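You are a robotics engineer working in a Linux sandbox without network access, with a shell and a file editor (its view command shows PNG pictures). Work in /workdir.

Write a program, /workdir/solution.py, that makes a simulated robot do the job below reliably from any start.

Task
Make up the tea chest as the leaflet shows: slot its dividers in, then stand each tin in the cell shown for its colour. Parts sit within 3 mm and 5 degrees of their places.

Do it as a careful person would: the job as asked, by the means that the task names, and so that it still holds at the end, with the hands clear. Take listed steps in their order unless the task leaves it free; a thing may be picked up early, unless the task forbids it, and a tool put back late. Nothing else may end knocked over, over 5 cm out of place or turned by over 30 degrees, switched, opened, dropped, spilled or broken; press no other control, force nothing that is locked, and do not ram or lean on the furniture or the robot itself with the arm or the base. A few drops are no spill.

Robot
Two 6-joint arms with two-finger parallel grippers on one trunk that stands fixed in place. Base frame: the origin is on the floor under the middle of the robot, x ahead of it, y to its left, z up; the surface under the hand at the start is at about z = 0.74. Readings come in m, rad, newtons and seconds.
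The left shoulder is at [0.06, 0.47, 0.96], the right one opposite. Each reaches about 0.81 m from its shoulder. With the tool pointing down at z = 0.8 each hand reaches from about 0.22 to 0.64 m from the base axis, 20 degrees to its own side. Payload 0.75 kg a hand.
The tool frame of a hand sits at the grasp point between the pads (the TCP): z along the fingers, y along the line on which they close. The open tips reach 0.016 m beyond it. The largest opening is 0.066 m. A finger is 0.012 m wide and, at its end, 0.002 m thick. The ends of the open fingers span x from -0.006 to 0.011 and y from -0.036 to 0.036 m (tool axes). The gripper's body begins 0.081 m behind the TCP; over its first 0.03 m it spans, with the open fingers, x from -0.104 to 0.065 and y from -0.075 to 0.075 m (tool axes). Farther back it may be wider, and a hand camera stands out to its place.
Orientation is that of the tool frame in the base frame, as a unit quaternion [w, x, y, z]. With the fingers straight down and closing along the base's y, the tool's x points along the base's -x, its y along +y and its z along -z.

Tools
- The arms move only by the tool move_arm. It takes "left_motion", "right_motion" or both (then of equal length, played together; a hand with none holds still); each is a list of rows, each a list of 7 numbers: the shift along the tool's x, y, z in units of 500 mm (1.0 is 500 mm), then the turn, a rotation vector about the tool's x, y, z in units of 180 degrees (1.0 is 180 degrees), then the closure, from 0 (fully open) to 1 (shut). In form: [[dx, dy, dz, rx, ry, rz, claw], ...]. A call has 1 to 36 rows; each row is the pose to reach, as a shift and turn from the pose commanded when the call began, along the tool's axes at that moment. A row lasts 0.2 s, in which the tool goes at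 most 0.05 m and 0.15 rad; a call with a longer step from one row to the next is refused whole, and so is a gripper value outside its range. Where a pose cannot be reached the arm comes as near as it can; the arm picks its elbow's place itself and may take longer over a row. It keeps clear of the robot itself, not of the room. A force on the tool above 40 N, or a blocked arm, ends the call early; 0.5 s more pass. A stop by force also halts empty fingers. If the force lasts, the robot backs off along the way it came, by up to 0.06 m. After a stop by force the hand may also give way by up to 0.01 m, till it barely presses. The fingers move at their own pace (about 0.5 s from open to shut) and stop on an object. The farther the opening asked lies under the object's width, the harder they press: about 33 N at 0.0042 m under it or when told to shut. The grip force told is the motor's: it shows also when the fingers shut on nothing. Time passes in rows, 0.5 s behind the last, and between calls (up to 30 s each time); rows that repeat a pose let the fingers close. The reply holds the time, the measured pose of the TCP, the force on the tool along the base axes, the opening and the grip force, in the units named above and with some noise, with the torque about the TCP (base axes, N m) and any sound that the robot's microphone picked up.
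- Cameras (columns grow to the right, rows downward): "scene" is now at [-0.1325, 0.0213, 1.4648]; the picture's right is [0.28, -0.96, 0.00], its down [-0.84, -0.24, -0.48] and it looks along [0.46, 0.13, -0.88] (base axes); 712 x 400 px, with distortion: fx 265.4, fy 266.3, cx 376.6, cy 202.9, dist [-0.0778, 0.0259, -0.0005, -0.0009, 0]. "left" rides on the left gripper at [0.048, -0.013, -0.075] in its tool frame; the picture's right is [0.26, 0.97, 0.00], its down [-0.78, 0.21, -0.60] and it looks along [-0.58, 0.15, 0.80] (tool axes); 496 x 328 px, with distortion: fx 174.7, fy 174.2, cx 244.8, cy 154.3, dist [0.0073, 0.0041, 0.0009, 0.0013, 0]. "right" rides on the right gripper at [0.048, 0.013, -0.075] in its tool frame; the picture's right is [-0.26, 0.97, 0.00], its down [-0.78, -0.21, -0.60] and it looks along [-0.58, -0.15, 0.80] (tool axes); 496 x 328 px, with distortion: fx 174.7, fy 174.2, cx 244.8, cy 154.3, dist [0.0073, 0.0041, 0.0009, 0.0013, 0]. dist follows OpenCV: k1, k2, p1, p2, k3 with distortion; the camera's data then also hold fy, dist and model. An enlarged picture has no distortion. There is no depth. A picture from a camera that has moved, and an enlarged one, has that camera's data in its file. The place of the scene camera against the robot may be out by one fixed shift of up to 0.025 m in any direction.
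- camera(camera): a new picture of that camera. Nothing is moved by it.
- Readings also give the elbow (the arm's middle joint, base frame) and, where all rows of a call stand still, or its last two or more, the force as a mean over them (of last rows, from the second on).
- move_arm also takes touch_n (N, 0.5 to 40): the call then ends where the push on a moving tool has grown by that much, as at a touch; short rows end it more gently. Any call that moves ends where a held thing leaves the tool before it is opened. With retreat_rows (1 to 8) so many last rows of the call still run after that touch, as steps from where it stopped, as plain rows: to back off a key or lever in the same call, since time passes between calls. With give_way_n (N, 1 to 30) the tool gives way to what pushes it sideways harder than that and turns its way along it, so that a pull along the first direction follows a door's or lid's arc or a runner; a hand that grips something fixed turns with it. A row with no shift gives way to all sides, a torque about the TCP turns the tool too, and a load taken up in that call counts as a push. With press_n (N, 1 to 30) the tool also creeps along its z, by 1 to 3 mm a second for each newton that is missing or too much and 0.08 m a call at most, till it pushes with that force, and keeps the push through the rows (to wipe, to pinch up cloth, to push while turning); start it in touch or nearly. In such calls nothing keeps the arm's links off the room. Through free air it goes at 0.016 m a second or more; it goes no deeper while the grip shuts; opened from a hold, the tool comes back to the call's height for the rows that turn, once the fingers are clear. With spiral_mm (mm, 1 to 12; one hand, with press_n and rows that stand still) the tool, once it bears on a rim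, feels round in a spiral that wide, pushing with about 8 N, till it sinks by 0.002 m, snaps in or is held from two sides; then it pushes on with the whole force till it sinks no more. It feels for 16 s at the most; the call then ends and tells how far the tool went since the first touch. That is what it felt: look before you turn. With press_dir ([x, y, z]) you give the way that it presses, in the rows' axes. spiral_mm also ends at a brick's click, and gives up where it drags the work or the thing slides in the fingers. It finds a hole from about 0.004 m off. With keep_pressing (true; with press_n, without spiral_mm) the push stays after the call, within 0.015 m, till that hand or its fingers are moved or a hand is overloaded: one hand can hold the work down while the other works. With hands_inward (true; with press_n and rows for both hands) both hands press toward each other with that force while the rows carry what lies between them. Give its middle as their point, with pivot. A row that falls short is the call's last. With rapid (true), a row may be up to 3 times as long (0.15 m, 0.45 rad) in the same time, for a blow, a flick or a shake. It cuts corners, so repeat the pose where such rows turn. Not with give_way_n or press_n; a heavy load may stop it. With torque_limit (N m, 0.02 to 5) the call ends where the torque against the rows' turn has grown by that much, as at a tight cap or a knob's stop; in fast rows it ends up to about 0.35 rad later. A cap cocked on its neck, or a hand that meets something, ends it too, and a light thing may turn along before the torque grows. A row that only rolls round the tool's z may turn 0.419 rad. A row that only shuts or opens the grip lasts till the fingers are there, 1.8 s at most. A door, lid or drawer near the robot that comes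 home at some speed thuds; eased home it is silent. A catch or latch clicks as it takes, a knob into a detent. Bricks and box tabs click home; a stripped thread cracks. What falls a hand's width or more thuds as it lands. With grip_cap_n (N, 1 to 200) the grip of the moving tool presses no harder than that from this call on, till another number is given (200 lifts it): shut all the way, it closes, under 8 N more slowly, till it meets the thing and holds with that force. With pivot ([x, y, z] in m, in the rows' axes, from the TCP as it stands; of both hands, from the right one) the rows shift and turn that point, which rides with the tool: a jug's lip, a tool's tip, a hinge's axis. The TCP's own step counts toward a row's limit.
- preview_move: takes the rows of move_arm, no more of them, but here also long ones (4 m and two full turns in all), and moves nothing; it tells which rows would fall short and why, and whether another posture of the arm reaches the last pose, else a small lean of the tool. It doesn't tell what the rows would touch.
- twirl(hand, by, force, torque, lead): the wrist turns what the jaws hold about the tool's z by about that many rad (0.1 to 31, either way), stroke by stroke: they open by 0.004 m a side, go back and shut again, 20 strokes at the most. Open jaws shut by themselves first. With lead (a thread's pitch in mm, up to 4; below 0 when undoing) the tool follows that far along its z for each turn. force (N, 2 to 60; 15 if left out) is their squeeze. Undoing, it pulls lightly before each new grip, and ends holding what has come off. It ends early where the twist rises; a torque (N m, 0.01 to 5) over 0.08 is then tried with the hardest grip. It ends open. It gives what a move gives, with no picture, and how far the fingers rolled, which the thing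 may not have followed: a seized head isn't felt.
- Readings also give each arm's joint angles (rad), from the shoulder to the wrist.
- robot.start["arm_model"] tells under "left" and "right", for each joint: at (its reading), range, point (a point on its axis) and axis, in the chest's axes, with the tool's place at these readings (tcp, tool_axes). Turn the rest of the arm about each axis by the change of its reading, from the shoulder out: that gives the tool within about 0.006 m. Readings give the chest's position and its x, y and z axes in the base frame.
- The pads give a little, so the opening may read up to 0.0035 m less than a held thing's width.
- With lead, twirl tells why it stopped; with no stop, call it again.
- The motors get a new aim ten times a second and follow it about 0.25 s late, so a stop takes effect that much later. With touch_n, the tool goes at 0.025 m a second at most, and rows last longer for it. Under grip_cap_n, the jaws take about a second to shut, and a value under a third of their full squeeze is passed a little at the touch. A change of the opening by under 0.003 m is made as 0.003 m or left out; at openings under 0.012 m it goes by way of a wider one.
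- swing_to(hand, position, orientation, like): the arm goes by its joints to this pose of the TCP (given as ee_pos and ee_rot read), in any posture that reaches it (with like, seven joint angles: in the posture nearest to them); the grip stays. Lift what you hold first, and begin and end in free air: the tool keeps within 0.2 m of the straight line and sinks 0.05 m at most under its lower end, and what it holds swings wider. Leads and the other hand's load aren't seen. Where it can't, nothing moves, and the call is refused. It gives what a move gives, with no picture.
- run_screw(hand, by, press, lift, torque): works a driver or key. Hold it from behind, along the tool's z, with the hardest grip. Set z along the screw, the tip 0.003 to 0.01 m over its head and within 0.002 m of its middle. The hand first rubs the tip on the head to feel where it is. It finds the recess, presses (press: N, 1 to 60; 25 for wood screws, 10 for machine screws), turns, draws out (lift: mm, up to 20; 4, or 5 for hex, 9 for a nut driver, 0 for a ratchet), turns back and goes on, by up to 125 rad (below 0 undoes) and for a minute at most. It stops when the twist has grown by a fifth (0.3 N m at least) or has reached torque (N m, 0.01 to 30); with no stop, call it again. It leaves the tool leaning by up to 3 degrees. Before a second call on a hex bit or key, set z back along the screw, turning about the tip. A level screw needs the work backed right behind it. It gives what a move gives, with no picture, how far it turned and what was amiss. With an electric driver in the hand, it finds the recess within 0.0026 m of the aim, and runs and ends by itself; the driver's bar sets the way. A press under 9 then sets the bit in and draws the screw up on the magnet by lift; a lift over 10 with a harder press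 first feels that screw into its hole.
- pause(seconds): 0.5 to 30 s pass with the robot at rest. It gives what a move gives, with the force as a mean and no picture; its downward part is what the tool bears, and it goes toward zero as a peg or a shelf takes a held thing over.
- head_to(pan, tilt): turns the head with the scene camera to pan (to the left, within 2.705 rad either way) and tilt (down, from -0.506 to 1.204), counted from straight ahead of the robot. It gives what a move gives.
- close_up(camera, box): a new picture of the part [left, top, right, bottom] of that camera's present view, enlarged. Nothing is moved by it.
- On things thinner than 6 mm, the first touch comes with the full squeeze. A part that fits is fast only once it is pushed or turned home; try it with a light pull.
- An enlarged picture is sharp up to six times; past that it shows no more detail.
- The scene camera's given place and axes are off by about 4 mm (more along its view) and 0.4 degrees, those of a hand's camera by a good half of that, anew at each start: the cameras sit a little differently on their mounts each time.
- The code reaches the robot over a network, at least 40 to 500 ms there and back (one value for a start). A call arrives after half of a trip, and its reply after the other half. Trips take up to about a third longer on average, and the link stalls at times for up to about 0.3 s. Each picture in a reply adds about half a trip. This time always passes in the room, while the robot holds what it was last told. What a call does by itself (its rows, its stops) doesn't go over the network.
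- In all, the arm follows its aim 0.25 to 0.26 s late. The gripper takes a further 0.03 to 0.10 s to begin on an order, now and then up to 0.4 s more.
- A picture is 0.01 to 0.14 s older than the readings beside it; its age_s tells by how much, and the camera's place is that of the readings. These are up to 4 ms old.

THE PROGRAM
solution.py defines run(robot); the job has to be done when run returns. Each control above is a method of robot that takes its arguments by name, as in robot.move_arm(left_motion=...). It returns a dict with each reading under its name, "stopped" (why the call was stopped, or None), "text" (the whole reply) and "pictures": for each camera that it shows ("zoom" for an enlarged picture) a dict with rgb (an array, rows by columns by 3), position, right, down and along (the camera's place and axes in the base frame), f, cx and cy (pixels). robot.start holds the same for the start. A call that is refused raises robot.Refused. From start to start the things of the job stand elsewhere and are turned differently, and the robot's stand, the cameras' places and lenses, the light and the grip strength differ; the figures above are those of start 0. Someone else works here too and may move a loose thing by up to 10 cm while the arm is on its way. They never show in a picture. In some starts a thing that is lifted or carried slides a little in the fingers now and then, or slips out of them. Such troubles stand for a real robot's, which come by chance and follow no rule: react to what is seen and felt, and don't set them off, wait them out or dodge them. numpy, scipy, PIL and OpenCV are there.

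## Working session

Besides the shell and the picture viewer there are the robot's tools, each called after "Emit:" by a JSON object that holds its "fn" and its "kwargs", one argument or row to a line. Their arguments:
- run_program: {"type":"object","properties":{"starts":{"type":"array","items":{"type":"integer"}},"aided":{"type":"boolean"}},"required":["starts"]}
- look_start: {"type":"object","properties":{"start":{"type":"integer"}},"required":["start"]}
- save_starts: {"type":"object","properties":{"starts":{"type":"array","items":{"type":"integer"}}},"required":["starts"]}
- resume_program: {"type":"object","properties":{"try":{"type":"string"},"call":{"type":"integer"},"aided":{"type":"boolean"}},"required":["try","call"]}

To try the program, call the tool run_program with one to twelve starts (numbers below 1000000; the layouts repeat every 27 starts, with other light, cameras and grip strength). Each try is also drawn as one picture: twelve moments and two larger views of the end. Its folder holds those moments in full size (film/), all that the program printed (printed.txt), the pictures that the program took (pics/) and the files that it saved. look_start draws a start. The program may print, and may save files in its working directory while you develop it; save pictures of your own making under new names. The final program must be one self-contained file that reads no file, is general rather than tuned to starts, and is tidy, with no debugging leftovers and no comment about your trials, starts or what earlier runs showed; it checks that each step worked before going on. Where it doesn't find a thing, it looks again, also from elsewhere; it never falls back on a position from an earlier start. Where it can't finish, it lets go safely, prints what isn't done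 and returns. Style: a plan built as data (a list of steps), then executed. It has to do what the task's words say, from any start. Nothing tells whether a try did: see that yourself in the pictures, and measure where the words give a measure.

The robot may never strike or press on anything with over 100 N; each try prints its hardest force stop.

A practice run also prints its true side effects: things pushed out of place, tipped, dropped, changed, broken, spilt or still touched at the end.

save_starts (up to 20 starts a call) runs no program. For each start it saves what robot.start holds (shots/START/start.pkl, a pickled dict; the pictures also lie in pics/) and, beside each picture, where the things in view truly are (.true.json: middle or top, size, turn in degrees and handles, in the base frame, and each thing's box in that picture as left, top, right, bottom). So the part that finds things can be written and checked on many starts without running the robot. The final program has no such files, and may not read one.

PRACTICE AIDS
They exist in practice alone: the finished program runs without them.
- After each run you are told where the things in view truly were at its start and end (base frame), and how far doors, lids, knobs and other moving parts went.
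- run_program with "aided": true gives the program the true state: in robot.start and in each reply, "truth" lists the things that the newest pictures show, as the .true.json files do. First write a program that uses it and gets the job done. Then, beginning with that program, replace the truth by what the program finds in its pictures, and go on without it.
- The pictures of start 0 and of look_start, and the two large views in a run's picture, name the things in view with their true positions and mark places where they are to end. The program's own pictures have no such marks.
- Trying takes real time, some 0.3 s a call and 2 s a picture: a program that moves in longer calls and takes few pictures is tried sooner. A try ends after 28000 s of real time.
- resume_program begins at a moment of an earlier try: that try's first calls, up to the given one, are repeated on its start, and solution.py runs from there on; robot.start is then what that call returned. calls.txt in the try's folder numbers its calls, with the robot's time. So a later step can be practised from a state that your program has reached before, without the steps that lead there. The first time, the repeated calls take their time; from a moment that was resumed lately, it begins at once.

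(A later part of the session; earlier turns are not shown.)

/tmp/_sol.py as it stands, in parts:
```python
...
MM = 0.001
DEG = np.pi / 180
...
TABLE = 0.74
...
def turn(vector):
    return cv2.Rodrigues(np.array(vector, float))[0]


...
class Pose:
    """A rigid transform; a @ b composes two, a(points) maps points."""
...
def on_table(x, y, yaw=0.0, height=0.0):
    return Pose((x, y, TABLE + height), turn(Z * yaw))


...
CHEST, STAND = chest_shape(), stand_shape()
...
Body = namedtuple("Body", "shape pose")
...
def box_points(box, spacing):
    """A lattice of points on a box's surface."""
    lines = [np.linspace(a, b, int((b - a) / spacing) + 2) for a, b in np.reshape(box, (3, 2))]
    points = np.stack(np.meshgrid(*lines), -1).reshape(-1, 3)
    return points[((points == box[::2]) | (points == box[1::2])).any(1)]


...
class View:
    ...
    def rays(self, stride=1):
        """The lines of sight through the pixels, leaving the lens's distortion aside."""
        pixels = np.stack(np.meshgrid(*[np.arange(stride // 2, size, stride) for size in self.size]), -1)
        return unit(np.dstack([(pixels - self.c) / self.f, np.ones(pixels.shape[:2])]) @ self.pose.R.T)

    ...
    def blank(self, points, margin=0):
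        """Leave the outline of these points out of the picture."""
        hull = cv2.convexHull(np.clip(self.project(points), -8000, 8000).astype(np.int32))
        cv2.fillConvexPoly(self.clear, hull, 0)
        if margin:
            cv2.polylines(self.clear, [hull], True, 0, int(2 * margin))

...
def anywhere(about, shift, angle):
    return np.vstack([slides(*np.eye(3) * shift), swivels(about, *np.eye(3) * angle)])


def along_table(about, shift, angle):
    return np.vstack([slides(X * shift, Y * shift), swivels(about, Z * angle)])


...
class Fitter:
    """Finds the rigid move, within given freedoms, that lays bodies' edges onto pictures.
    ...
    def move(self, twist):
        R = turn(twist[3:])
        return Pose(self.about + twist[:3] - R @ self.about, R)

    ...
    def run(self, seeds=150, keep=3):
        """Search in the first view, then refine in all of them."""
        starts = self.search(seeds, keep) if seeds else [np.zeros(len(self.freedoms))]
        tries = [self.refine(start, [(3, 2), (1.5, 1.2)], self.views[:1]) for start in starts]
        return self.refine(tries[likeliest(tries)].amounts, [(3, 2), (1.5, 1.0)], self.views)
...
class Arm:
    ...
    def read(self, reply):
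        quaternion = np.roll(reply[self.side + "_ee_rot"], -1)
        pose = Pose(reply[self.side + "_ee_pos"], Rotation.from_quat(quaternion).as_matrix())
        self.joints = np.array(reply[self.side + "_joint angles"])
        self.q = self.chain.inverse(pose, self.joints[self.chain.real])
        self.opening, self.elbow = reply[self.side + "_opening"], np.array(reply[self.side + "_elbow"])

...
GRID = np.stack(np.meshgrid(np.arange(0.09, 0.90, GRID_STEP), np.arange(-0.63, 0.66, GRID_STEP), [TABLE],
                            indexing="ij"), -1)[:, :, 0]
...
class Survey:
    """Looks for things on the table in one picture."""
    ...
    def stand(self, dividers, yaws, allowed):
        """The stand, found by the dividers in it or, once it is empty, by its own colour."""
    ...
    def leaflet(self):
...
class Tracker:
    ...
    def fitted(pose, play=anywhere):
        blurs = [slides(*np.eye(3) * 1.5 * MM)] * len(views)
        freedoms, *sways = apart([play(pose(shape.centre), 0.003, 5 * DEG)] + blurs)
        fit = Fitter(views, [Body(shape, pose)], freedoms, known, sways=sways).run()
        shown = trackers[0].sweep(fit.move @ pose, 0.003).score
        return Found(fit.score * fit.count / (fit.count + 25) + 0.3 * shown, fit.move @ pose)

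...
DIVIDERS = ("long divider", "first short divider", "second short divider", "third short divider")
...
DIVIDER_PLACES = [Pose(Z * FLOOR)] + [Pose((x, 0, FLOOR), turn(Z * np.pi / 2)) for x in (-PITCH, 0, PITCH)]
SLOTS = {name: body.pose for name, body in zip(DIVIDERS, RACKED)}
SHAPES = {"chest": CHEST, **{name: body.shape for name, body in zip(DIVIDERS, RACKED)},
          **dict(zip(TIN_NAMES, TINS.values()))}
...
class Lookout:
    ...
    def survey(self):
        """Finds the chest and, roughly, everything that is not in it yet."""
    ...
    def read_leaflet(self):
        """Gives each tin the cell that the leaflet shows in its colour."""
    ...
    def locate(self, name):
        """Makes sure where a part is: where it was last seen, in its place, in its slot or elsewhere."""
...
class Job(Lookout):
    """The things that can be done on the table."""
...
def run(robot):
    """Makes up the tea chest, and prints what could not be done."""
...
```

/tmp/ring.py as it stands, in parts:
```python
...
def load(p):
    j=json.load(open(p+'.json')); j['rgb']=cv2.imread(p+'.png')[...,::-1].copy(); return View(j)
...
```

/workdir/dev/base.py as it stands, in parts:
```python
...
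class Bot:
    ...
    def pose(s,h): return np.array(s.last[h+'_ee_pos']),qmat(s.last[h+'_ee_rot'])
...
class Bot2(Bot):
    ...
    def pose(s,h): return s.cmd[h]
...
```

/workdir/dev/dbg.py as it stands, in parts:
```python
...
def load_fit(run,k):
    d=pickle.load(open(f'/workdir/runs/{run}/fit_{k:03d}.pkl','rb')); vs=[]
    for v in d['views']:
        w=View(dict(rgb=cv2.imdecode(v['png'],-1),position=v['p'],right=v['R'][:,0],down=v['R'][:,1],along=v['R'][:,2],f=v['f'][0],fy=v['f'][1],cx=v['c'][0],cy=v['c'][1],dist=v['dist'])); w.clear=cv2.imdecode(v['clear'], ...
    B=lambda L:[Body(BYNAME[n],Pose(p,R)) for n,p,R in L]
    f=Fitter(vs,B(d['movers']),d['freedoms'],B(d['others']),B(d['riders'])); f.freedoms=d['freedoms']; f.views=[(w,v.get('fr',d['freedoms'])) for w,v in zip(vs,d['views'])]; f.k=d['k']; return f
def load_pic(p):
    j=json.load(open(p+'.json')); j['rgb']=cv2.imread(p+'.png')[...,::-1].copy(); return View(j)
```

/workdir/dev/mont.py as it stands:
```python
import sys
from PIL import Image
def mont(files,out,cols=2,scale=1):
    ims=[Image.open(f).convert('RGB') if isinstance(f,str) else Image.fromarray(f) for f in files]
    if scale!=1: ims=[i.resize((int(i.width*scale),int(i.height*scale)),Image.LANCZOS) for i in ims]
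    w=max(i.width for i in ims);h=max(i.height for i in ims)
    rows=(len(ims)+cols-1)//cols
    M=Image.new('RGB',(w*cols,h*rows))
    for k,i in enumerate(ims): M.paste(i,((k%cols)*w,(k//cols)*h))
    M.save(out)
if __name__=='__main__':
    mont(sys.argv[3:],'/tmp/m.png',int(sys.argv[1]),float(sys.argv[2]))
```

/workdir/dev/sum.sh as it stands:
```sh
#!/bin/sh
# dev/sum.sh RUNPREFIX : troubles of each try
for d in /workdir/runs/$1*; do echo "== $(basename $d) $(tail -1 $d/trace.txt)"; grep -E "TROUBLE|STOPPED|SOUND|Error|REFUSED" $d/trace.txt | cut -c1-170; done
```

```bash
cd /workdir; cp dev/solution_041.py solution.py; dev/sum.sh 042; grep -E "fit[0-9]+ (stand|short|long) v1|scan (walnut|slate)|LOCATE|REVIEW" runs/042_start25/trace.txt | cut -c1-120 | head -60; python dev/mont.py 2 1 runs/041_start25/pics/{172,173,174,175,176,177}_zoom.png
```

```text
== 042_start25 [245 491s] END real 483
== 042_start51 [243 402s] END real 427
== 042_start52 [282 519s] END real 547
== 042_start79 [257 435s] END real 473
[33 78s]     scan walnut 0.64 [474. 294.] -68
[36 78s]     scan walnut 0.64 [474. 294.] -68
[39 78s]     scan walnut 0.64 [474. 294.] -68
[39 78s] LOCATE long divider
[40 78s]   fit19 stand v1 sc 0.93 n 757 d [-0.06  3.32  0.49] [-0.06 -0.01  0.58]
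[40 78s]   fit20 long v1 sc 0.96 n 237 d [-0.01  0.25 -0.14] [-0.01  0.    0.01]
[42 97s]   fit21 stand v1 sc 0.72 n 443 d [-1.72 -0.96 -1.  ] [-0.07 -0.02 -0.05]
[42 97s]   fit22 long v1 sc 0.75 n 76 d [ 0.55 -0.01  0.2 ] [ 0.12 -0.02  0.01]
[45 102s]   fit23 long v1 sc 0.73 n 120 d [-0.39  0.07  0.04] [-0.28  0.01  0.05]
[84 170s]   fit46 long v1 sc 0.66 n 95 d [ 0.05 -0.32 -0.62] [ 0.03 -0.21  0.02]
[90 190s]     scan walnut 0.66 [477. 297.] -67
[90 190s] LOCATE first short divider
[91 190s]   fit49 stand v1 sc 0.92 n 582 d [1.61 0.45 0.02] [-0.01 -0.   -0.09]
[91 190s]   fit50 short v1 sc 0.95 n 94 d [0.01 0.13 0.1 ] [ 0.23 -0.01  0.01]
[93 198s]   fit51 stand v1 sc 0.68 n 296 d [-1.9  -1.43 -0.61] [0.12 0.19 0.06]
[93 198s]   fit52 short v1 sc 0.80 n 40 d [ 0.   -0.   -0.05] [-0.01  0.   -0.01]
[96 202s]   fit53 short v1 sc 0.82 n 82 d [-0.13  0.16  0.11] [-0.44 -0.    0.03]
[135 268s]   fit76 short v1 sc 0.49 n 55 d [0.03 0.02 0.8 ] [-0.    0.11 -0.02]
[141 286s]     scan walnut 0.69 [480. 294.] -71
[141 286s] LOCATE second short divider
[142 286s]   fit79 stand v1 sc 0.89 n 528 d [-2.26 -1.2  -0.16] [ 0.02 -0.01  3.93]
[142 286s]   fit80 short v1 sc 0.95 n 96 d [-0.    0.1   0.11] [ 0.24 -0.    0.02]
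[144 295s]   fit81 stand v1 sc 0.77 n 366 d [-1.33 -1.37 -0.07] [-0.13  0.14  0.16]
[144 295s]   fit82 short v1 sc 0.83 n 42 d [-0.44 -0.01  0.18] [-0.   -0.   -0.15]
[147 299s]   fit83 short v1 sc 0.83 n 81 d [-0.51 -0.29  0.07] [-0.27 -0.    0.03]
[186 368s]   fit106 short v1 sc 0.57 n 53 d [-0.04  0.28  0.54] [-0.04  0.19 -0.03]
[192 386s]     scan walnut 0.72 [477. 300.] -63
[192 386s] LOCATE third short divider
[193 386s]   fit109 stand v1 sc 0.86 n 478 d [ 3.99 -1.18 -0.27] [ 0.05  0.05 -3.98]
[193 386s]   fit110 short v1 sc 0.95 n 103 d [ 0.02 -0.06 -0.01] [-0.09 -0.    0.01]
[195 397s]   fit111 stand v1 sc 0.82 n 384 d [-1.47 -1.5   0.22] [-0.14  0.1  -0.  ]
[195 397s]   fit112 short v1 sc 0.83 n 58 d [-0.37  0.03  0.2 ] [ 0.07 -0.    0.  ]
[198 402s]   fit113 short v1 sc 0.68 n 83 d [-0.2  -0.09  0.04] [ 0.01 -0.   -0.06]
[238 471s]   fit136 short v1 sc 0.57 n 62 d [ 0.02 -0.31 -0.21] [ 0.02  0.27 -0.03]
[245 491s]     scan slate 0.62 [477. 303.] -67
[245 491s] REVIEW long divider
[245 491s]   fit139 long v1 sc 0.67 n 270 d [-0.04  0.02 -0.12] [ 0.05 -0.22 -0.  ]
[245 491s] REVIEW first short divider
[245 491s]   fit140 short v1 sc 0.72 n 120 d [-0.03  0.03 -0.15] [ 0.01  0.64 -0.15]
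[245 491s] REVIEW second short divider
[245 491s]   fit141 short v1 sc 0.49 n 82 d [0.   0.3  0.22] [-0.04  0.04 -0.04]
[245 491s] REVIEW third short divider
[245 491s]   fit142 short v1 sc 0.73 n 116 d [-0.01 -0.16  0.7 ] [ 0.04 -0.59 -0.15]
```

View /tmp/m.png

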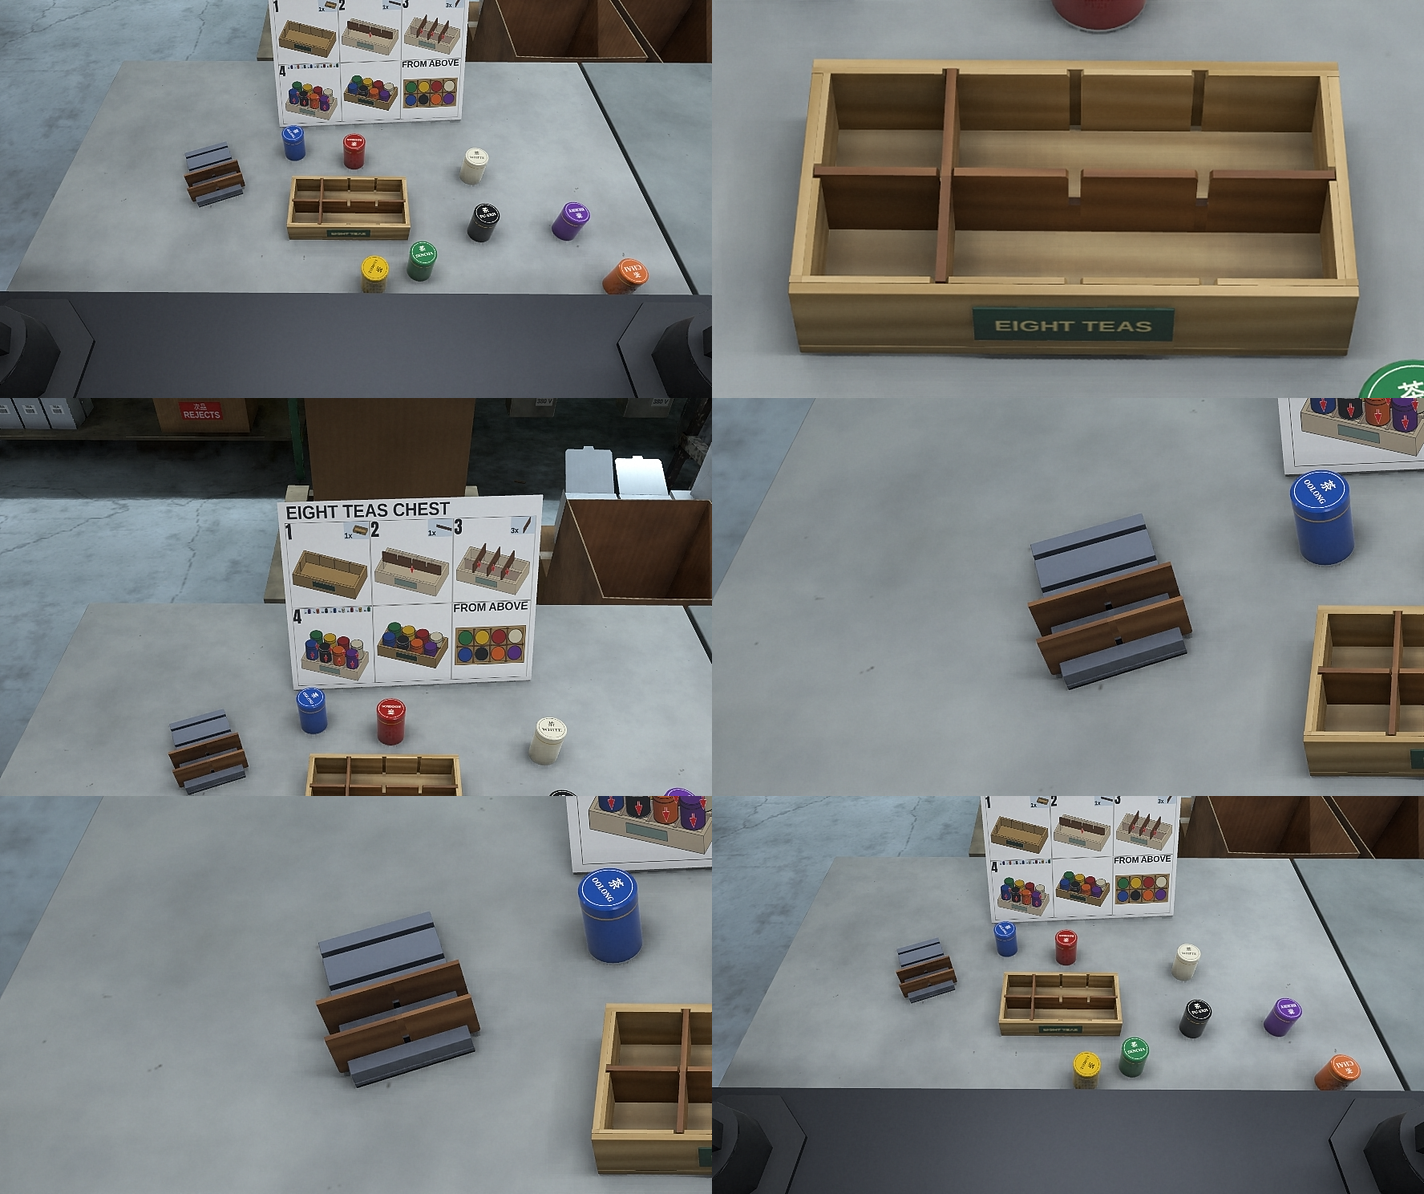

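```bash
cd /workdir && cat dev/dbg.py; cat runs/041_start25/pics/172_zoom.json | head -c 900; echo; grep -E "offsets" runs/042_start25/trace.txt | cut -c1-400; sed -n 1,32p src/c_vision.py; grep -n "STAND\b\|RACKED\|STAND_H" src/b_shapes.py src/a_head.py
```

```text
import sys,glob,pickle,json,os
import numpy as np, cv2
sys.path.insert(0,'/workdir/dev')
from mont import mont
np.set_printoptions(precision=2,suppress=True,linewidth=200)
_src=''.join(open(f).read() for f in sorted(glob.glob('/workdir/src/*.py')))
open('/tmp/_sol.py','w').write(_src)
exec(compile(_src,'/tmp/_sol.py','exec'))
def qpose(r,h):
    q=r[h+'_ee_rot']; return Pose(r[h+'_ee_pos'],Rotation.from_quat([q[1],q[2],q[3],q[0]]).as_matrix())
def overlay(v,movers,others=(),sc=2,im=None,col=(0,255,0),gamma=1):
    if im is None:
        im=(255*(cv2.resize(v.rgb,None,fx=sc,fy=sc,interpolation=cv2.INTER_CUBIC)/255)**gamma).astype(np.uint8)
        cs,_=cv2.findContours(cv2.resize(v.clear,None,fx=sc,fy=sc,interpolation=cv2.INTER_NEAREST),cv2.RETR_LIST,cv2.CHAIN_APPROX_NONE)
        cv2.drawContours(im,cs,-1,(255,0,255),1)
    if len(movers):
        for u in visible_edges(v,movers,others,3.0)[1]:
            cv2.circle(im,(int(((u[0]+.5)*sc-.5)*8),int(((u[1]+.5)*sc-.5)*8)),6,col,-1,cv2.LINE_AA,3)
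    return im

def truth_bodies(truth):
    out={}
    k=0
    for t in truth:
        n=t['name'];c=t['centre'];y=t['yaw']*DEG
        if 'chest' in n: out['chest']=Body(CHEST,on_table(*c[:2],y))
        elif 'stand' in n: out['stand']=Body(STAND,on_table(*c[:2],y))
        elif 'long' in n: out['long']=Body(LONG,on_table(*c[:2],y,c[2]-.76))
        elif 'short' in n: out[f'short{k}']=Body(SHORT,on_table(*c[:2],y,c[2]-.76));k+=1
        elif 'tin' in n and n.split()[0] in TINS: out[n.split()[0]]=Body(TINS[n.split()[0]],on_table(*c[:2]))
    return out

BYNAME=dict(TINS, chest=CHEST, stand=STAND, long=LONG, short=SHORT, plate=PLATE.shape, leaflet=LEAFLET)
def load_fit(run,k):
    d=pickle.load(open(f'/workdir/runs/{run}/fit_{k:03d}.pkl','rb')); vs=[]
    for v in d['views']:
        w=View(dict(rgb=cv2.imdecode(v['png'],-1),position=v['p'],right=v['R'][:,0],down=v['R'][:,1],along=v['R'][:,2],f=v['f'][0],fy=v['f'][1],cx=v['c'][0],cy=v['c'][1],dist=v['dist'])); w.clear=cv2.imdecode(v['clear'],-1); vs.append(w)
    B=lambda L:[Body(BYNAME[n],Pose(p,R)) for n,p,R in L]
    f=Fitter(vs,B(d['movers']),d['freedoms'],B(d['others']),B(d['riders'])); f.freedoms=d['freedoms']; f.views=[(w,v.get('fr',d['freedoms'])) for w,v in zip(vs,d['views'])]; f.k=d['k']; return f
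def load_pic(p):
    j=json.load(open(p+'.json')); j['rgb']=cv2.imread(p+'.png')[...,::-1].copy(); return View(j)
{"position": [-0.1152, -0.0001, 1.4794], "right": [-0.0005, -1.0, 0.0], "down": [-0.7838, 0.0004, -0.621], "along": [0.621, -0.0003, -0.7838], "f": 448.3, "cx": 349.3, "cy": 179.7, "age_s": 0.089}
[28 78s] offsets [array([  3.52,  -2.1 ,   6.07, -31.31,   8.85, -36.19]), array([ -7.36,   0.04,  -2.11,  26.03,   4.81, -10.38])] mounts [array([ 1.28, -0.21, -3.68]), array([-2.63, -2.39,  1.69])] chest [384.29  11.73 740.  ] -90.14926253220285 mend [ 2.83 11.89 -4.79] [-0.13  0.17  0.14]
# ---------------------------------------------------------------- pictures and model fitting

class View:
    """A picture with its camera; mend is a correction of the camera's given pose."""

    def __init__(self, picture, mend=Pose()):
        self.rgb = np.asarray(picture["rgb"])
        self.smooth = cv2.GaussianBlur(self.rgb.astype(np.float32), (0, 0), 0.8)
        axes = np.c_[picture["right"], picture["down"], picture["along"]]
        self.pose = mend @ Pose(picture["position"], Rotation.from_matrix(axes).as_matrix())
        self.f = np.array([picture["f"], picture.get("fy", picture["f"])], float)
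        self.c = np.array([picture["cx"], picture["cy"]], float)
        self.dist = np.array(picture.get("dist", np.zeros(5)), float)
        self.size = np.array(self.rgb.shape[1::-1])
        self.clear = np.ones(self.rgb.shape[:2], np.uint8)

    def project(self, points):
        local = self.pose.inv()(points)
        depth = np.maximum(local[..., 2], 0.004)
        x, y = local[..., 0] / depth, local[..., 1] / depth
        k1, k2, p1, p2, _ = self.dist
        r2 = np.minimum(x * x + y * y, 4.0)
        gain = 1 + k1 * r2 + k2 * r2 * r2
        bent = [x * gain + 2 * p1 * x * y + p2 * (r2 + 2 * x * x), y * gain + p1 * (r2 + 2 * y * y) + 2 * p2 * x * y]
        return np.stack(bent, -1) * self.f + self.c

    def rays(self, stride=1):
        """The lines of sight through the pixels, leaving the lens's distortion aside."""
        pixels = np.stack(np.meshgrid(*[np.arange(stride // 2, size, stride) for size in self.size]), -1)
        return unit(np.dstack([(pixels - self.c) / self.f, np.ones(pixels.shape[:2])]) @ self.pose.R.T)

    def news(self, before):
src/b_shapes.py:153:    boxes += [(-0.045, 0.045, y0, y1, STAND_FLOOR, STAND_H, SLATE)
src/b_shapes.py:159:CHEST, STAND = chest_shape(), stand_shape()
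src/b_shapes.py:173:RACKED = [Body(shape, Pose((0, y, STAND_FLOOR))) for shape, y in zip((LONG, SHORT, SHORT, SHORT), STAND_SLOTS)]
src/a_head.py:24:STAND_SLOTS, STAND_FLOOR, STAND_H = (0.054, 0.018, -0.018, -0.054), 0.006, 0.018
```

```bash
cd /workdir && cat > /tmp/r25.py <<'EOF'
import sys; sys.path.insert(0,'/workdir/dev')
from dbg import *
chest=on_table(.3843,.0117,-90.15*DEG)
Rm=turn(np.array([-.13,.17,.14])*DEG); mend=Pose(chest.p+np.array([2.83,11.89,-4.79])*MM-Rm@chest.p,Rm)
def pic(n):
    v=load_pic(f'/workdir/runs/041_start25/pics/{n:03d}_zoom'); v.pose=mend@v.pose
    v.blank(box_points(np.array([0, 0.18, -0.6, 0.6, 0.83, 0.835]), 1)); return v
v=pic(172); s=Survey(v); v.blank(chest(CHEST.hull))
last=on_table(.479,.296,-67*DEG)
for names in (DIVIDERS[2:],DIVIDERS[1:],DIVIDERS[3:]):
  for d in (0,1,2,3):
    yaws=last.yaw+np.arange(-40,41,4)*DEG+d*DEG
    f=s.stand([Body(SHAPES[n],SLOTS[n]) for n in names],yaws,np.linalg.norm(GRID-last.p,axis=2)<.14)
    print(len(names),f.score,f.pose.p*1e3,f.pose.yaw/DEG)
ims=[]
for n in (175,176):
    w=pic(n); c=w.pose.p; r=w.rays()[200,356]; print(n,(c+r*(TABLE+.026-c[2])/r[2])*1e3)
sh=(np.dstack([s.shares['walnut'],s.shares['slate'],s.shares['brown']*0])*255).astype(np.uint8)
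mont([v.rgb[120:230,150:300],sh[120:230,150:300]],'/tmp/m.png',2,4)
EOF
python /tmp/r25.py; ls runs/041_start25/pics/*.png | xargs -n1 basename | sort -n | sed -n '1,40p' | tr '\n' ' '
```

```text
2 0.71747476 [480. 297. 740.] -71.00000000000001
2 0.70588416 [477. 297. 740.] -66.0
2 0.68573713 [480. 297. 740.] -65.0
2 0.6865876 [480. 297. 740.] -68.0
3 0.47835895 [480. 297. 740.] -71.00000000000001
3 0.47065076 [477. 297. 740.] -66.0
3 0.457216 [480. 297. 740.] -65.0
3 0.45775652 [480. 297. 740.] -68.0
1 0.8526118 [513. 309. 740.] -71.00000000000001
1 0.86477655 [513. 312. 740.] -66.0
1 0.846355 [513. 312. 740.] -65.0
1 0.8505539 [513. 312. 740.] -64.0
175 [465.15 318.7  766.  ]
176 [465.15 318.7  766.  ]
000_left.png 000_right.png 000_scene.png 008_scene.png 009_zoom.png 010_zoom.png 013_left.png 016_left.png 019_left.png 022_left.png 027_right.png 030_right.png 032_right.png 036_right.png 039_zoom.png 040_zoom.png 041_zoom.png 042_zoom.png 043_zoom.png 044_zoom.png 045_zoom.png 047_zoom.png 048_zoom.png 049_zoom.png 050_zoom.png 051_zoom.png 053_zoom.png 054_zoom.png 057_left.png 060_left.png 067_left.png 068_zoom.png 075_left.png 076_zoom.png 078_zoom.png 080_left.png 081_zoom.png 082_zoom.png 086_left.png 087_zoom.png 
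```

View /tmp/m.png

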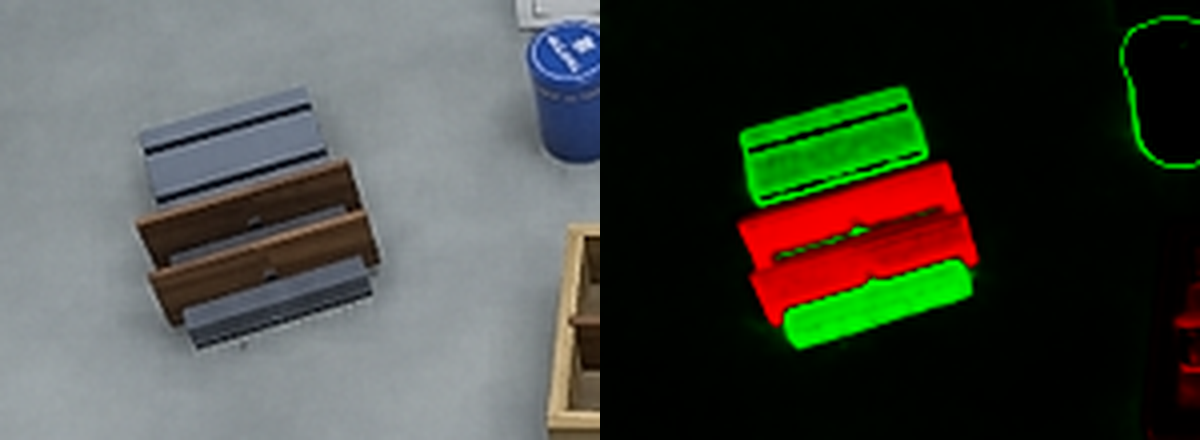

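```bash
cd /workdir && cat > /tmp/r25b.py <<'EOF'
exec(open('/tmp/r25.py').read().split("v=pic(172)")[0])
f=load_fit('042_start25',79); w=f.views[0][0]; c=w.pose.p; r=w.rays()[200,356]; print('good run centre',(c+r*(TABLE+.026-c[2])/r[2])*1e3, w.f)
print('bad', pic(175).f)
names=DIVIDERS[2:]
others=f.others
for n in (175,176):
  v=pic(n)
  for x,y,yaw in [(.480,.297,-71),(.477,.297,-67),(.480,.294,-71),(.480,.297,-75),(.477,.297,-63),(.48,.3,-71),(.483,.297,-71)]:
    st=on_table(x,y,yaw*DEG); movers=[Body(STAND,st)]+[Body(SHAPES[k],st@SLOTS[k]) for k in names]
    blur=anywhere(movers[1].pose.p,MM,.2*DEG)
    fit=Fitter([v],movers,np.vstack([blur,along_table(st.p,.005,2*DEG)]),others).run()
    p=fit.move@st; print(n,x,y,yaw,'->',round(fit.score,2),fit.count,p.p*1e3,round(p.yaw/DEG,1))
v=pic(172); s=Survey(v); v.blank(chest(CHEST.hull))
for yaw in np.arange(-85,-50,2):
    f=s.stand([Body(SHAPES[n],SLOTS[n]) for n in names],[yaw*DEG],True); print(yaw,round(float(f.score),3),f.pose.p[:2]*1e3,end='; ')
EOF
python /tmp/r25b.py
```

```text
good run centre [466.88 319.04 766.  ] [1191.4 1191.4]
bad [1200.5 1200.5]
175 0.48 0.297 -71 -> 0.89 528 [479.93 296.25 739.78] -67.5
175 0.477 0.297 -67 -> 0.89 528 [479.89 296.25 739.83] -67.5
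175 0.48 0.294 -71 -> 0.89 528 [479.91 296.23 739.81] -67.5
175 0.48 0.297 -75 -> 0.89 528 [479.93 296.23 739.79] -67.5
175 0.477 0.297 -63 -> 0.89 528 [479.9  296.27 739.81] -67.5
175 0.48 0.3 -71 -> 0.89 528 [479.95 296.26 739.76] -67.5
175 0.483 0.297 -71 -> 0.89 528 [479.98 296.27 739.73] -67.5
176 0.48 0.297 -71 -> 0.89 528 [479.92 296.24 739.79] -67.5
176 0.477 0.297 -67 -> 0.89 528 [479.88 296.24 739.83] -67.5
176 0.48 0.294 -71 -> 0.89 528 [479.9  296.23 739.82] -67.5
176 0.48 0.297 -75 -> 0.89 528 [479.92 296.23 739.8 ] -67.5
176 0.477 0.297 -63 -> 0.89 528 [479.89 296.26 739.82] -67.5
176 0.48 0.3 -71 -> 0.89 528 [479.94 296.25 739.77] -67.5
176 0.483 0.297 -71 -> 0.89 528 [479.97 296.26 739.74] -67.5
-85 0.476 [486. 279.]; -83 0.484 [486. 282.]; -81 0.485 [480. 288.]; -79 0.576 [480. 291.]; -77 0.592 [480. 291.]; -75 0.635 [480. 291.]; -73 0.654 [480. 294.]; -71 0.717 [480. 297.]; -69 0.681 [480. 297.]; -67 0.678 [480. 297.]; -65 0.686 [480. 297.]; -63 0.647 [477. 300.]; -61 0.638 [477. 300.]; -59 0.61 [477. 300.]; -57 0.568 [477. 303.]; -55 0.504 [477. 303.]; -53 0.482 [477. 306.]; -51 0.455 [474. 312.]; 
```

```bash
cd /workdir && cat > /tmp/r25c.py <<'EOF'
exec(open('/tmp/r25.py').read().split("v=pic(172)")[0])
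class FakeArm:
    held=None; resting=True
    def park(s): pass
J=Job.__new__(Job); J.arms=[FakeArm(),FakeArm()]; J.mend=mend; J.wide=1; J.chest=chest; J.loose={}; J.fitted={}; J.places=dict(zip(DIVIDERS,DIVIDER_PLACES)); J.before={}; J.misses=Counter()
Q=[]
J.overhead=lambda pts: pic(Q.pop(0))
r0=Fitter.run
def r1(s,*a,**k):
    f=r0(s,*a,**k); print('   fit',[k for k,v in BYNAME.items() if v is s.movers[0].shape],round(f.score,2),f.count); return f
Fitter.run=r1
def show(): print({k:(b.pose.p*1e3).round().astype(int).tolist()+[round(b.pose.yaw/DEG)] for k,b in J.loose.items()})
Q[:]=[41,42]; J.read_leaflet()
for q in ([43,44,45],[47,48,49],[50,51,53]):
    Q[:]=q; J.survey(); show()
Q[:]=[54]; J.locate(DIVIDERS[0]); J.fitted[DIVIDERS[0]]=Body(J.loose.pop(DIVIDERS[0]).shape,J.places[DIVIDERS[0]])
Q[:]=[114,115,116]; J.survey(); show()
Q[:]=[117]; J.locate(DIVIDERS[1]); J.fitted[DIVIDERS[1]]=Body(J.loose.pop(DIVIDERS[1]).shape,J.places[DIVIDERS[1]])
Q[:]=[172,173,174]; J.survey(); show()
Q[:]=[175,176]; J.locate(DIVIDERS[2]); show()
EOF
python /tmp/r25c.py
```

```text
   fit ['chest'] 0.84 285
   fit ['chest'] 0.76 1075
{'leaflet': [642, -39, 740, -88], 'black tin': [343, -235, 740, 0], 'blue tin': [543, 130, 740, 0], 'red tin': [519, 2, 740, 0], 'yellow tin': [235, -30, 740, 0], 'cream tin': [480, -242, 740, 0], 'green tin': [263, -114, 740, 0], 'purple tin': [346, -399, 740, 0], 'orange tin': [230, -457, 740, 0], 'stand': [474, 294, 740, -68], 'long divider': [524, 314, 746, -68], 'first short divider': [491, 301, 746, -68], 'second short divider': [457, 287, 746, -68], 'third short divider': [424, 274, 746, -68]}
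   fit ['chest'] 0.84 285
   fit ['chest'] 0.75 1075
{'leaflet': [642, -39, 740, -88], 'black tin': [343, -235, 740, 0], 'blue tin': [543, 130, 740, 0], 'red tin': [519, 2, 740, 0], 'yellow tin': [235, -30, 740, 0], 'cream tin': [480, -242, 740, 0], 'green tin': [263, -114, 740, 0], 'purple tin': [346, -399, 740, 0], 'orange tin': [230, -457, 740, 0], 'stand': [474, 294, 740, -68], 'long divider': [524, 314, 746, -68], 'first short divider': [491, 301, 746, -68], 'second short divider': [457, 287, 746, -68], 'third short divider': [424, 274, 746, -68]}
   fit ['chest'] 0.84 285
   fit ['chest'] 0.76 1075
{'leaflet': [642, -39, 740, -88], 'black tin': [343, -235, 740, 0], 'blue tin': [543, 130, 740, 0], 'red tin': [519, 2, 740, 0], 'yellow tin': [235, -30, 740, 0], 'cream tin': [480, -242, 740, 0], 'green tin': [263, -114, 740, 0], 'purple tin': [346, -399, 740, 0], 'orange tin': [230, -457, 740, 0], 'stand': [474, 294, 740, -68], 'long divider': [524, 314, 746, -68], 'first short divider': [491, 301, 746, -68], 'second short divider': [457, 287, 746, -68], 'third short divider': [424, 274, 746, -68]}
   fit ['stand'] 0.93 757
   fit ['long'] 0.96 237
   fit ['chest'] 0.89 316
   fit ['chest'] 0.73 1423
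{'leaflet': [642, -39, 740, -88], 'black tin': [343, -235, 740, 0], 'blue tin': [543, 130, 740, 0], 'red tin': [519, 2, 740, 0], 'yellow tin': [235, -30, 740, 0], 'cream tin': [480, -242, 740, 0], 'green tin': [263, -114, 740, 0], 'purple tin': [346, -399, 740, 0], 'orange tin': [230, -457, 740, 0], 'stand': [477, 294, 740, -67], 'first short divider': [494, 301, 746, -67], 'second short divider': [460, 287, 746, -67], 'third short divider': [427, 273, 746, -67]}
   fit ['stand'] 0.91 582
   fit ['short'] 0.95 93
   fit ['chest'] 0.9 314
   fit ['chest'] 0.74 1496
{'leaflet': [366, 120, 740, -90], 'black tin': [343, -235, 740, 0], 'blue tin': [543, 130, 740, 0], 'red tin': [519, 2, 740, 0], 'yellow tin': [235, -30, 740, 0], 'cream tin': [480, -242, 740, 0], 'green tin': [263, -114, 740, 0], 'purple tin': [346, -399, 740, 0], 'orange tin': [230, -457, 740, 0], 'stand': [480, 294, 740, -72], 'second short divider': [463, 288, 746, -72], 'third short divider': [429, 277, 746, -72]}
   fit ['stand'] 0.0 0
   fit ['short'] 0.01 54
   fit ['stand'] 0.0 0Traceback (most recent call last):
  File "/tmp/r25c.py", line 20, in <module>
    Q[:]=[175,176]; J.locate(DIVIDERS[2]); show()
                    ~~~~~~~~^^^^^^^^^^^^^
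  File "/tmp/_sol.py", line 1675, in locate
    self.search(name)
    ~~~~~~~~~~~^^^^^^
  File "/tmp/_sol.py", line 1704, in search
    for tracker in self.trackers(name):
                   ~~~~~~~~~~~~~^^^^^^
  File "/tmp/_sol.py", line 1695, in trackers
    yield Tracker(self.clear_view(), shape, known, self.before[name])
                  ~~~~~~~~~~~~~~~^^
  File "/tmp/_sol.py", line 1516, in clear_view
    self.latest = Survey(self.overhead(WORK_AREA))
                         ~~~~~~~~~~~~~^^^^^^^^^^^
  File "/tmp/r25c.py", line 7, in <lambda>
    J.overhead=lambda pts: pic(Q.pop(0))
                               ~~~~~^^^
IndexError: pop from empty list
```

```bash
cd /workdir; python - <<'EOF'
import glob,re,numpy as np
for d in sorted(glob.glob('/workdir/runs/0[2-4]*_start*')):
    try: L=open(d+'/trace.txt').read()
    except: continue
    r=np.array([[float(a),float(b),float(c),float(e)] for a,b,c,e in re.findall(r'scan ink ([\d.]+) \[ *(-?[\d.]+) +(-?[\d.]+) *\] (-?\d+)',L)])
    if len(r)<6: continue
    m=np.median(r,0); far=np.hypot(*(r[:,1:3]-m[1:3]).T)
    if far.max()>12 or r[:,0].min()<.6: print(d.split('/')[-1],len(r),'med',m,'min',r[:,0].min(),'bad',r[far>12].tolist()[:3])
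EOF
grep -n "LEAFLET\b\|SHEET" src/*.py; sed -n '128,142p' src/e_survey.py; sed -n '150,180p' src/b_shapes.py
```

```text
029_start32 20 med [  0.63 594.   -18.   -98.  ] min 0.55 bad []
030_start9 22 med [   0.61  609.    228.   -108.  ] min 0.59 bad []
031_start1 30 med [ 6.40e-01  6.42e+02 -1.20e+02 -9.00e+01] min 0.58 bad []
033_start9 31 med [   0.61  606.    228.   -108.  ] min 0.59 bad []
034_start59 23 med [  0.61 594.   -18.   -98.  ] min 0.52 bad []
040_start56 21 med [  0.79 702.   108.   -95.  ] min 0.54 bad []
src/b_shapes.py:178:SHEET = Pose(R=turn(X * 60 * DEG))
src/b_shapes.py:179:LEAFLET = Blocks([(-0.212, 0.212, 0.57 * z - 0.003, 0.19, z, z + 0.03, GREY) for z in np.arange(9) * 0.03])
src/e_survey.py:132:        return self.scan("ink", SHEET(inside), SHEET(outside), np.arange(-140, -39, 2.5) * DEG)
src/e_survey.py:136:        discs = [leaflet(SHEET(PANEL_MIDDLE + PANEL_SCALE * cell + ring(0.005, 0))) for cell in CELLS]
src/e_survey.py:153:        telling = np.array([1] + [body.shape is not LEAFLET and body.shape.shade != shape.shade for body in known])
src/g_lookout.py:128:            self.loose["leaflet"] = Body(LEAFLET, found.pose)
src/g_lookout.py:148:        allowed = LEAFLET.distance(leaflet.inv()(GRID.reshape(-1, 3))).reshape(GRID.shape[:2]) > 0.018
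                   for dx in (-0.033, 0, 0.033)]
        paper = [(x, y, 0) for x in (-0.206, -0.071) for y in (0.075, 0.11, 0.16, 0.22)]
        inside = np.vstack([PANEL_MIDDLE + frame(a - 0.004, b - 0.004, 0), figures])
        outside = np.vstack([PANEL_MIDDLE + frame(a + 0.006, b + 0.006, 0), paper])
        return self.scan("ink", SHEET(inside), SHEET(outside), np.arange(-140, -39, 2.5) * DEG)

    def layout(self, leaflet):
        """The colour that the leaflet's view from above shows in each cell, and how well they all match."""
        discs = [leaflet(SHEET(PANEL_MIDDLE + PANEL_SCALE * cell + ring(0.005, 0))) for cell in CELLS]
        tones = np.median(self.view.sample(self.view.project(discs), self.tones), axis=1)
        misses = tone_gap(tones[:, None], tone(list(TIN_COLOURS.values())) - [0, 0, 0.35])
        cells, chosen = linear_sum_assignment(misses)
        return [list(TIN_COLOURS)[k] for k in chosen], misses[cells, chosen].max()



def stand_shape():
    boxes = [(-0.045, 0.045, -0.07, 0.07, 0, STAND_FLOOR, SLATE)]
    boxes += [(-0.045, 0.045, y0, y1, STAND_FLOOR, STAND_H, SLATE)
              for y0, y1 in between(0.07, STAND_SLOTS, 0.005)]
    return Blocks(boxes, "black")


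LOWER, UPPER = (0, BOARD_H / 2), (BOARD_H / 2, BOARD_H)
CHEST, STAND = chest_shape(), stand_shape()
LONG = Divider(LONG_L, (-PITCH, 0, PITCH), UPPER, LOWER)
SHORT = Divider(SHORT_L, (0,), LOWER, UPPER)
TINS = {name: Tin(name) for name in TIN_COLOURS}

Body = namedtuple("Body", "shape pose")


def moved(bodies, move):
    return [Body(shape, move @ pose) for shape, pose in bodies]


# The cells as the leaflet's view from above lists them, and the dividers in their stand.
CELLS = [np.array([x, y, 0]) * PITCH for y in (0.5, -0.5) for x in (-1.5, -0.5, 0.5, 1.5)]
RACKED = [Body(shape, Pose((0, y, STAND_FLOOR))) for shape, y in zip((LONG, SHORT, SHORT, SHORT), STAND_SLOTS)]

# The robot's own base plate, and the leaflet's sheet with the foot behind it.
PLATE = Body(Blocks([(-0.1, 0.182, -0.65, 0.65, 0.80, 0.836, SLATE), (-0.1, 0.171, -0.65, 0.65, TABLE, 0.80, SLATE)],
                    "black"), Pose())
SHEET = Pose(R=turn(X * 60 * DEG))
LEAFLET = Blocks([(-0.212, 0.212, 0.57 * z - 0.003, 0.19, z, z + 0.03, GREY) for z in np.arange(9) * 0.03])
```

```bash
cd /workdir && cat > dev/leaf.py <<'EOF'
import sys; sys.path.insert(0,'/workdir/dev')
from dbg import *
def leafpics(run):
    out=[]
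    for j in sorted(glob.glob(f'/workdir/runs/{run}/pics/*_zoom.json'),key=lambda p:int(p.split('/')[-1].split('_')[0])):
        d=json.load(open(j))
        if d['position'][2]>1.4 and 380<d['f']<800 and d['along'][2]>-0.68 and abs(d['along'][1])<.1: out.append(j[:-5])
    return out
def view(p):
    v=load_pic(p); v.blank(box_points(np.array([0, 0.18, -0.6, 0.6, 0.83, 0.835]), 1)); return v
EOF
cat > /tmp/l1.py <<'EOF'
exec(open('/workdir/dev/leaf.py').read())
print(open('/workdir/runs/041_start25/pics/174_zoom.json').read())
ims=[]
for p in ['/workdir/runs/041_start25/pics/174_zoom']+[leafpics(r)[-1] for r in ('040_start56','040_start86','041_start20')]:
    s=Survey(view(p)); f=s.leaflet(); print(p,f.score,f.pose.p,f.pose.yaw/DEG)
    ims+=[s.view.rgb,np.dstack([s.shares['ink']*255]*3).astype(np.uint8)]
mont(ims,'/tmp/m.png',2,1)
for r in sorted(glob.glob('/workdir/runs/04[01]_*')): print(r.split('/')[-1],len(leafpics(r.split('/')[-1])),end='; ')
EOF
python /tmp/l1.py
```

```text
{"position": [-0.1152, -0.0001, 1.4794], "right": [-0.0005, -1.0, 0.0], "down": [-0.7838, 0.0004, -0.621], "along": [0.621, -0.0003, -0.7838], "f": 586.2, "cx": 384.7, "cy": 360.6, "age_s": 0.089}Traceback (most recent call last):
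  File "/tmp/l1.py", line 4, in <module>
    for p in ['/workdir/runs/041_start25/pics/174_zoom']+[leafpics(r)[-1] for r in ('040_start56','040_start86','041_start20')]:
                                                          ~~~~~~~~~~~^^^^
IndexError: list index out of range
```

View /tmp/m.png

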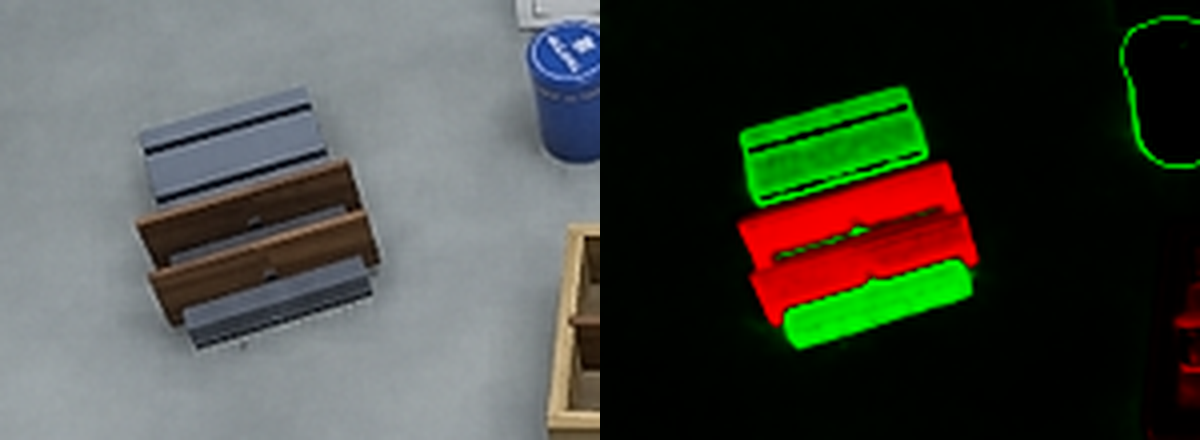

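```bash
cd /workdir && sed -i "s/and 380<d\['f'\]<800 and d\['along'\]\[2\]>-0.68 and abs(d\['along'\]\[1\])<.1/and 520<d['f']<660 and 325<d['cy']<400 and 340<d['cx']<430/" dev/leaf.py && python /tmp/l1.py
```

```text
{"position": [-0.1152, -0.0001, 1.4794], "right": [-0.0005, -1.0, 0.0], "down": [-0.7838, 0.0004, -0.621], "along": [0.621, -0.0003, -0.7838], "f": 586.2, "cx": 384.7, "cy": 360.6, "age_s": 0.089}
/workdir/runs/041_start25/pics/174_zoom 0.6195359 [ 0.65 -0.05  0.74] -87.5
/workdir/runs/040_start56/pics/729_zoom 0.77941936 [0.72 0.08 0.74] -97.5
/workdir/runs/040_start86/pics/733_zoom 0.7703862 [ 0.61 -0.01  0.74] -97.5
/workdir/runs/041_start20/pics/875_zoom 0.6909796 [0.58 0.   0.74] -82.5
040_start54 21; 040_start55 18; 040_start56 21; 040_start57 21; 040_start58 19; 040_start63 23; 040_start66 21; 040_start86 21; 040_start88 21; 040_start91 25; 041_start17 20; 041_start18 18; 041_start19 20; 041_start20 21; 041_start21 20; 041_start22 24; 041_start23 21; 041_start24 18; 041_start25 39; 041_start26 19; 
```

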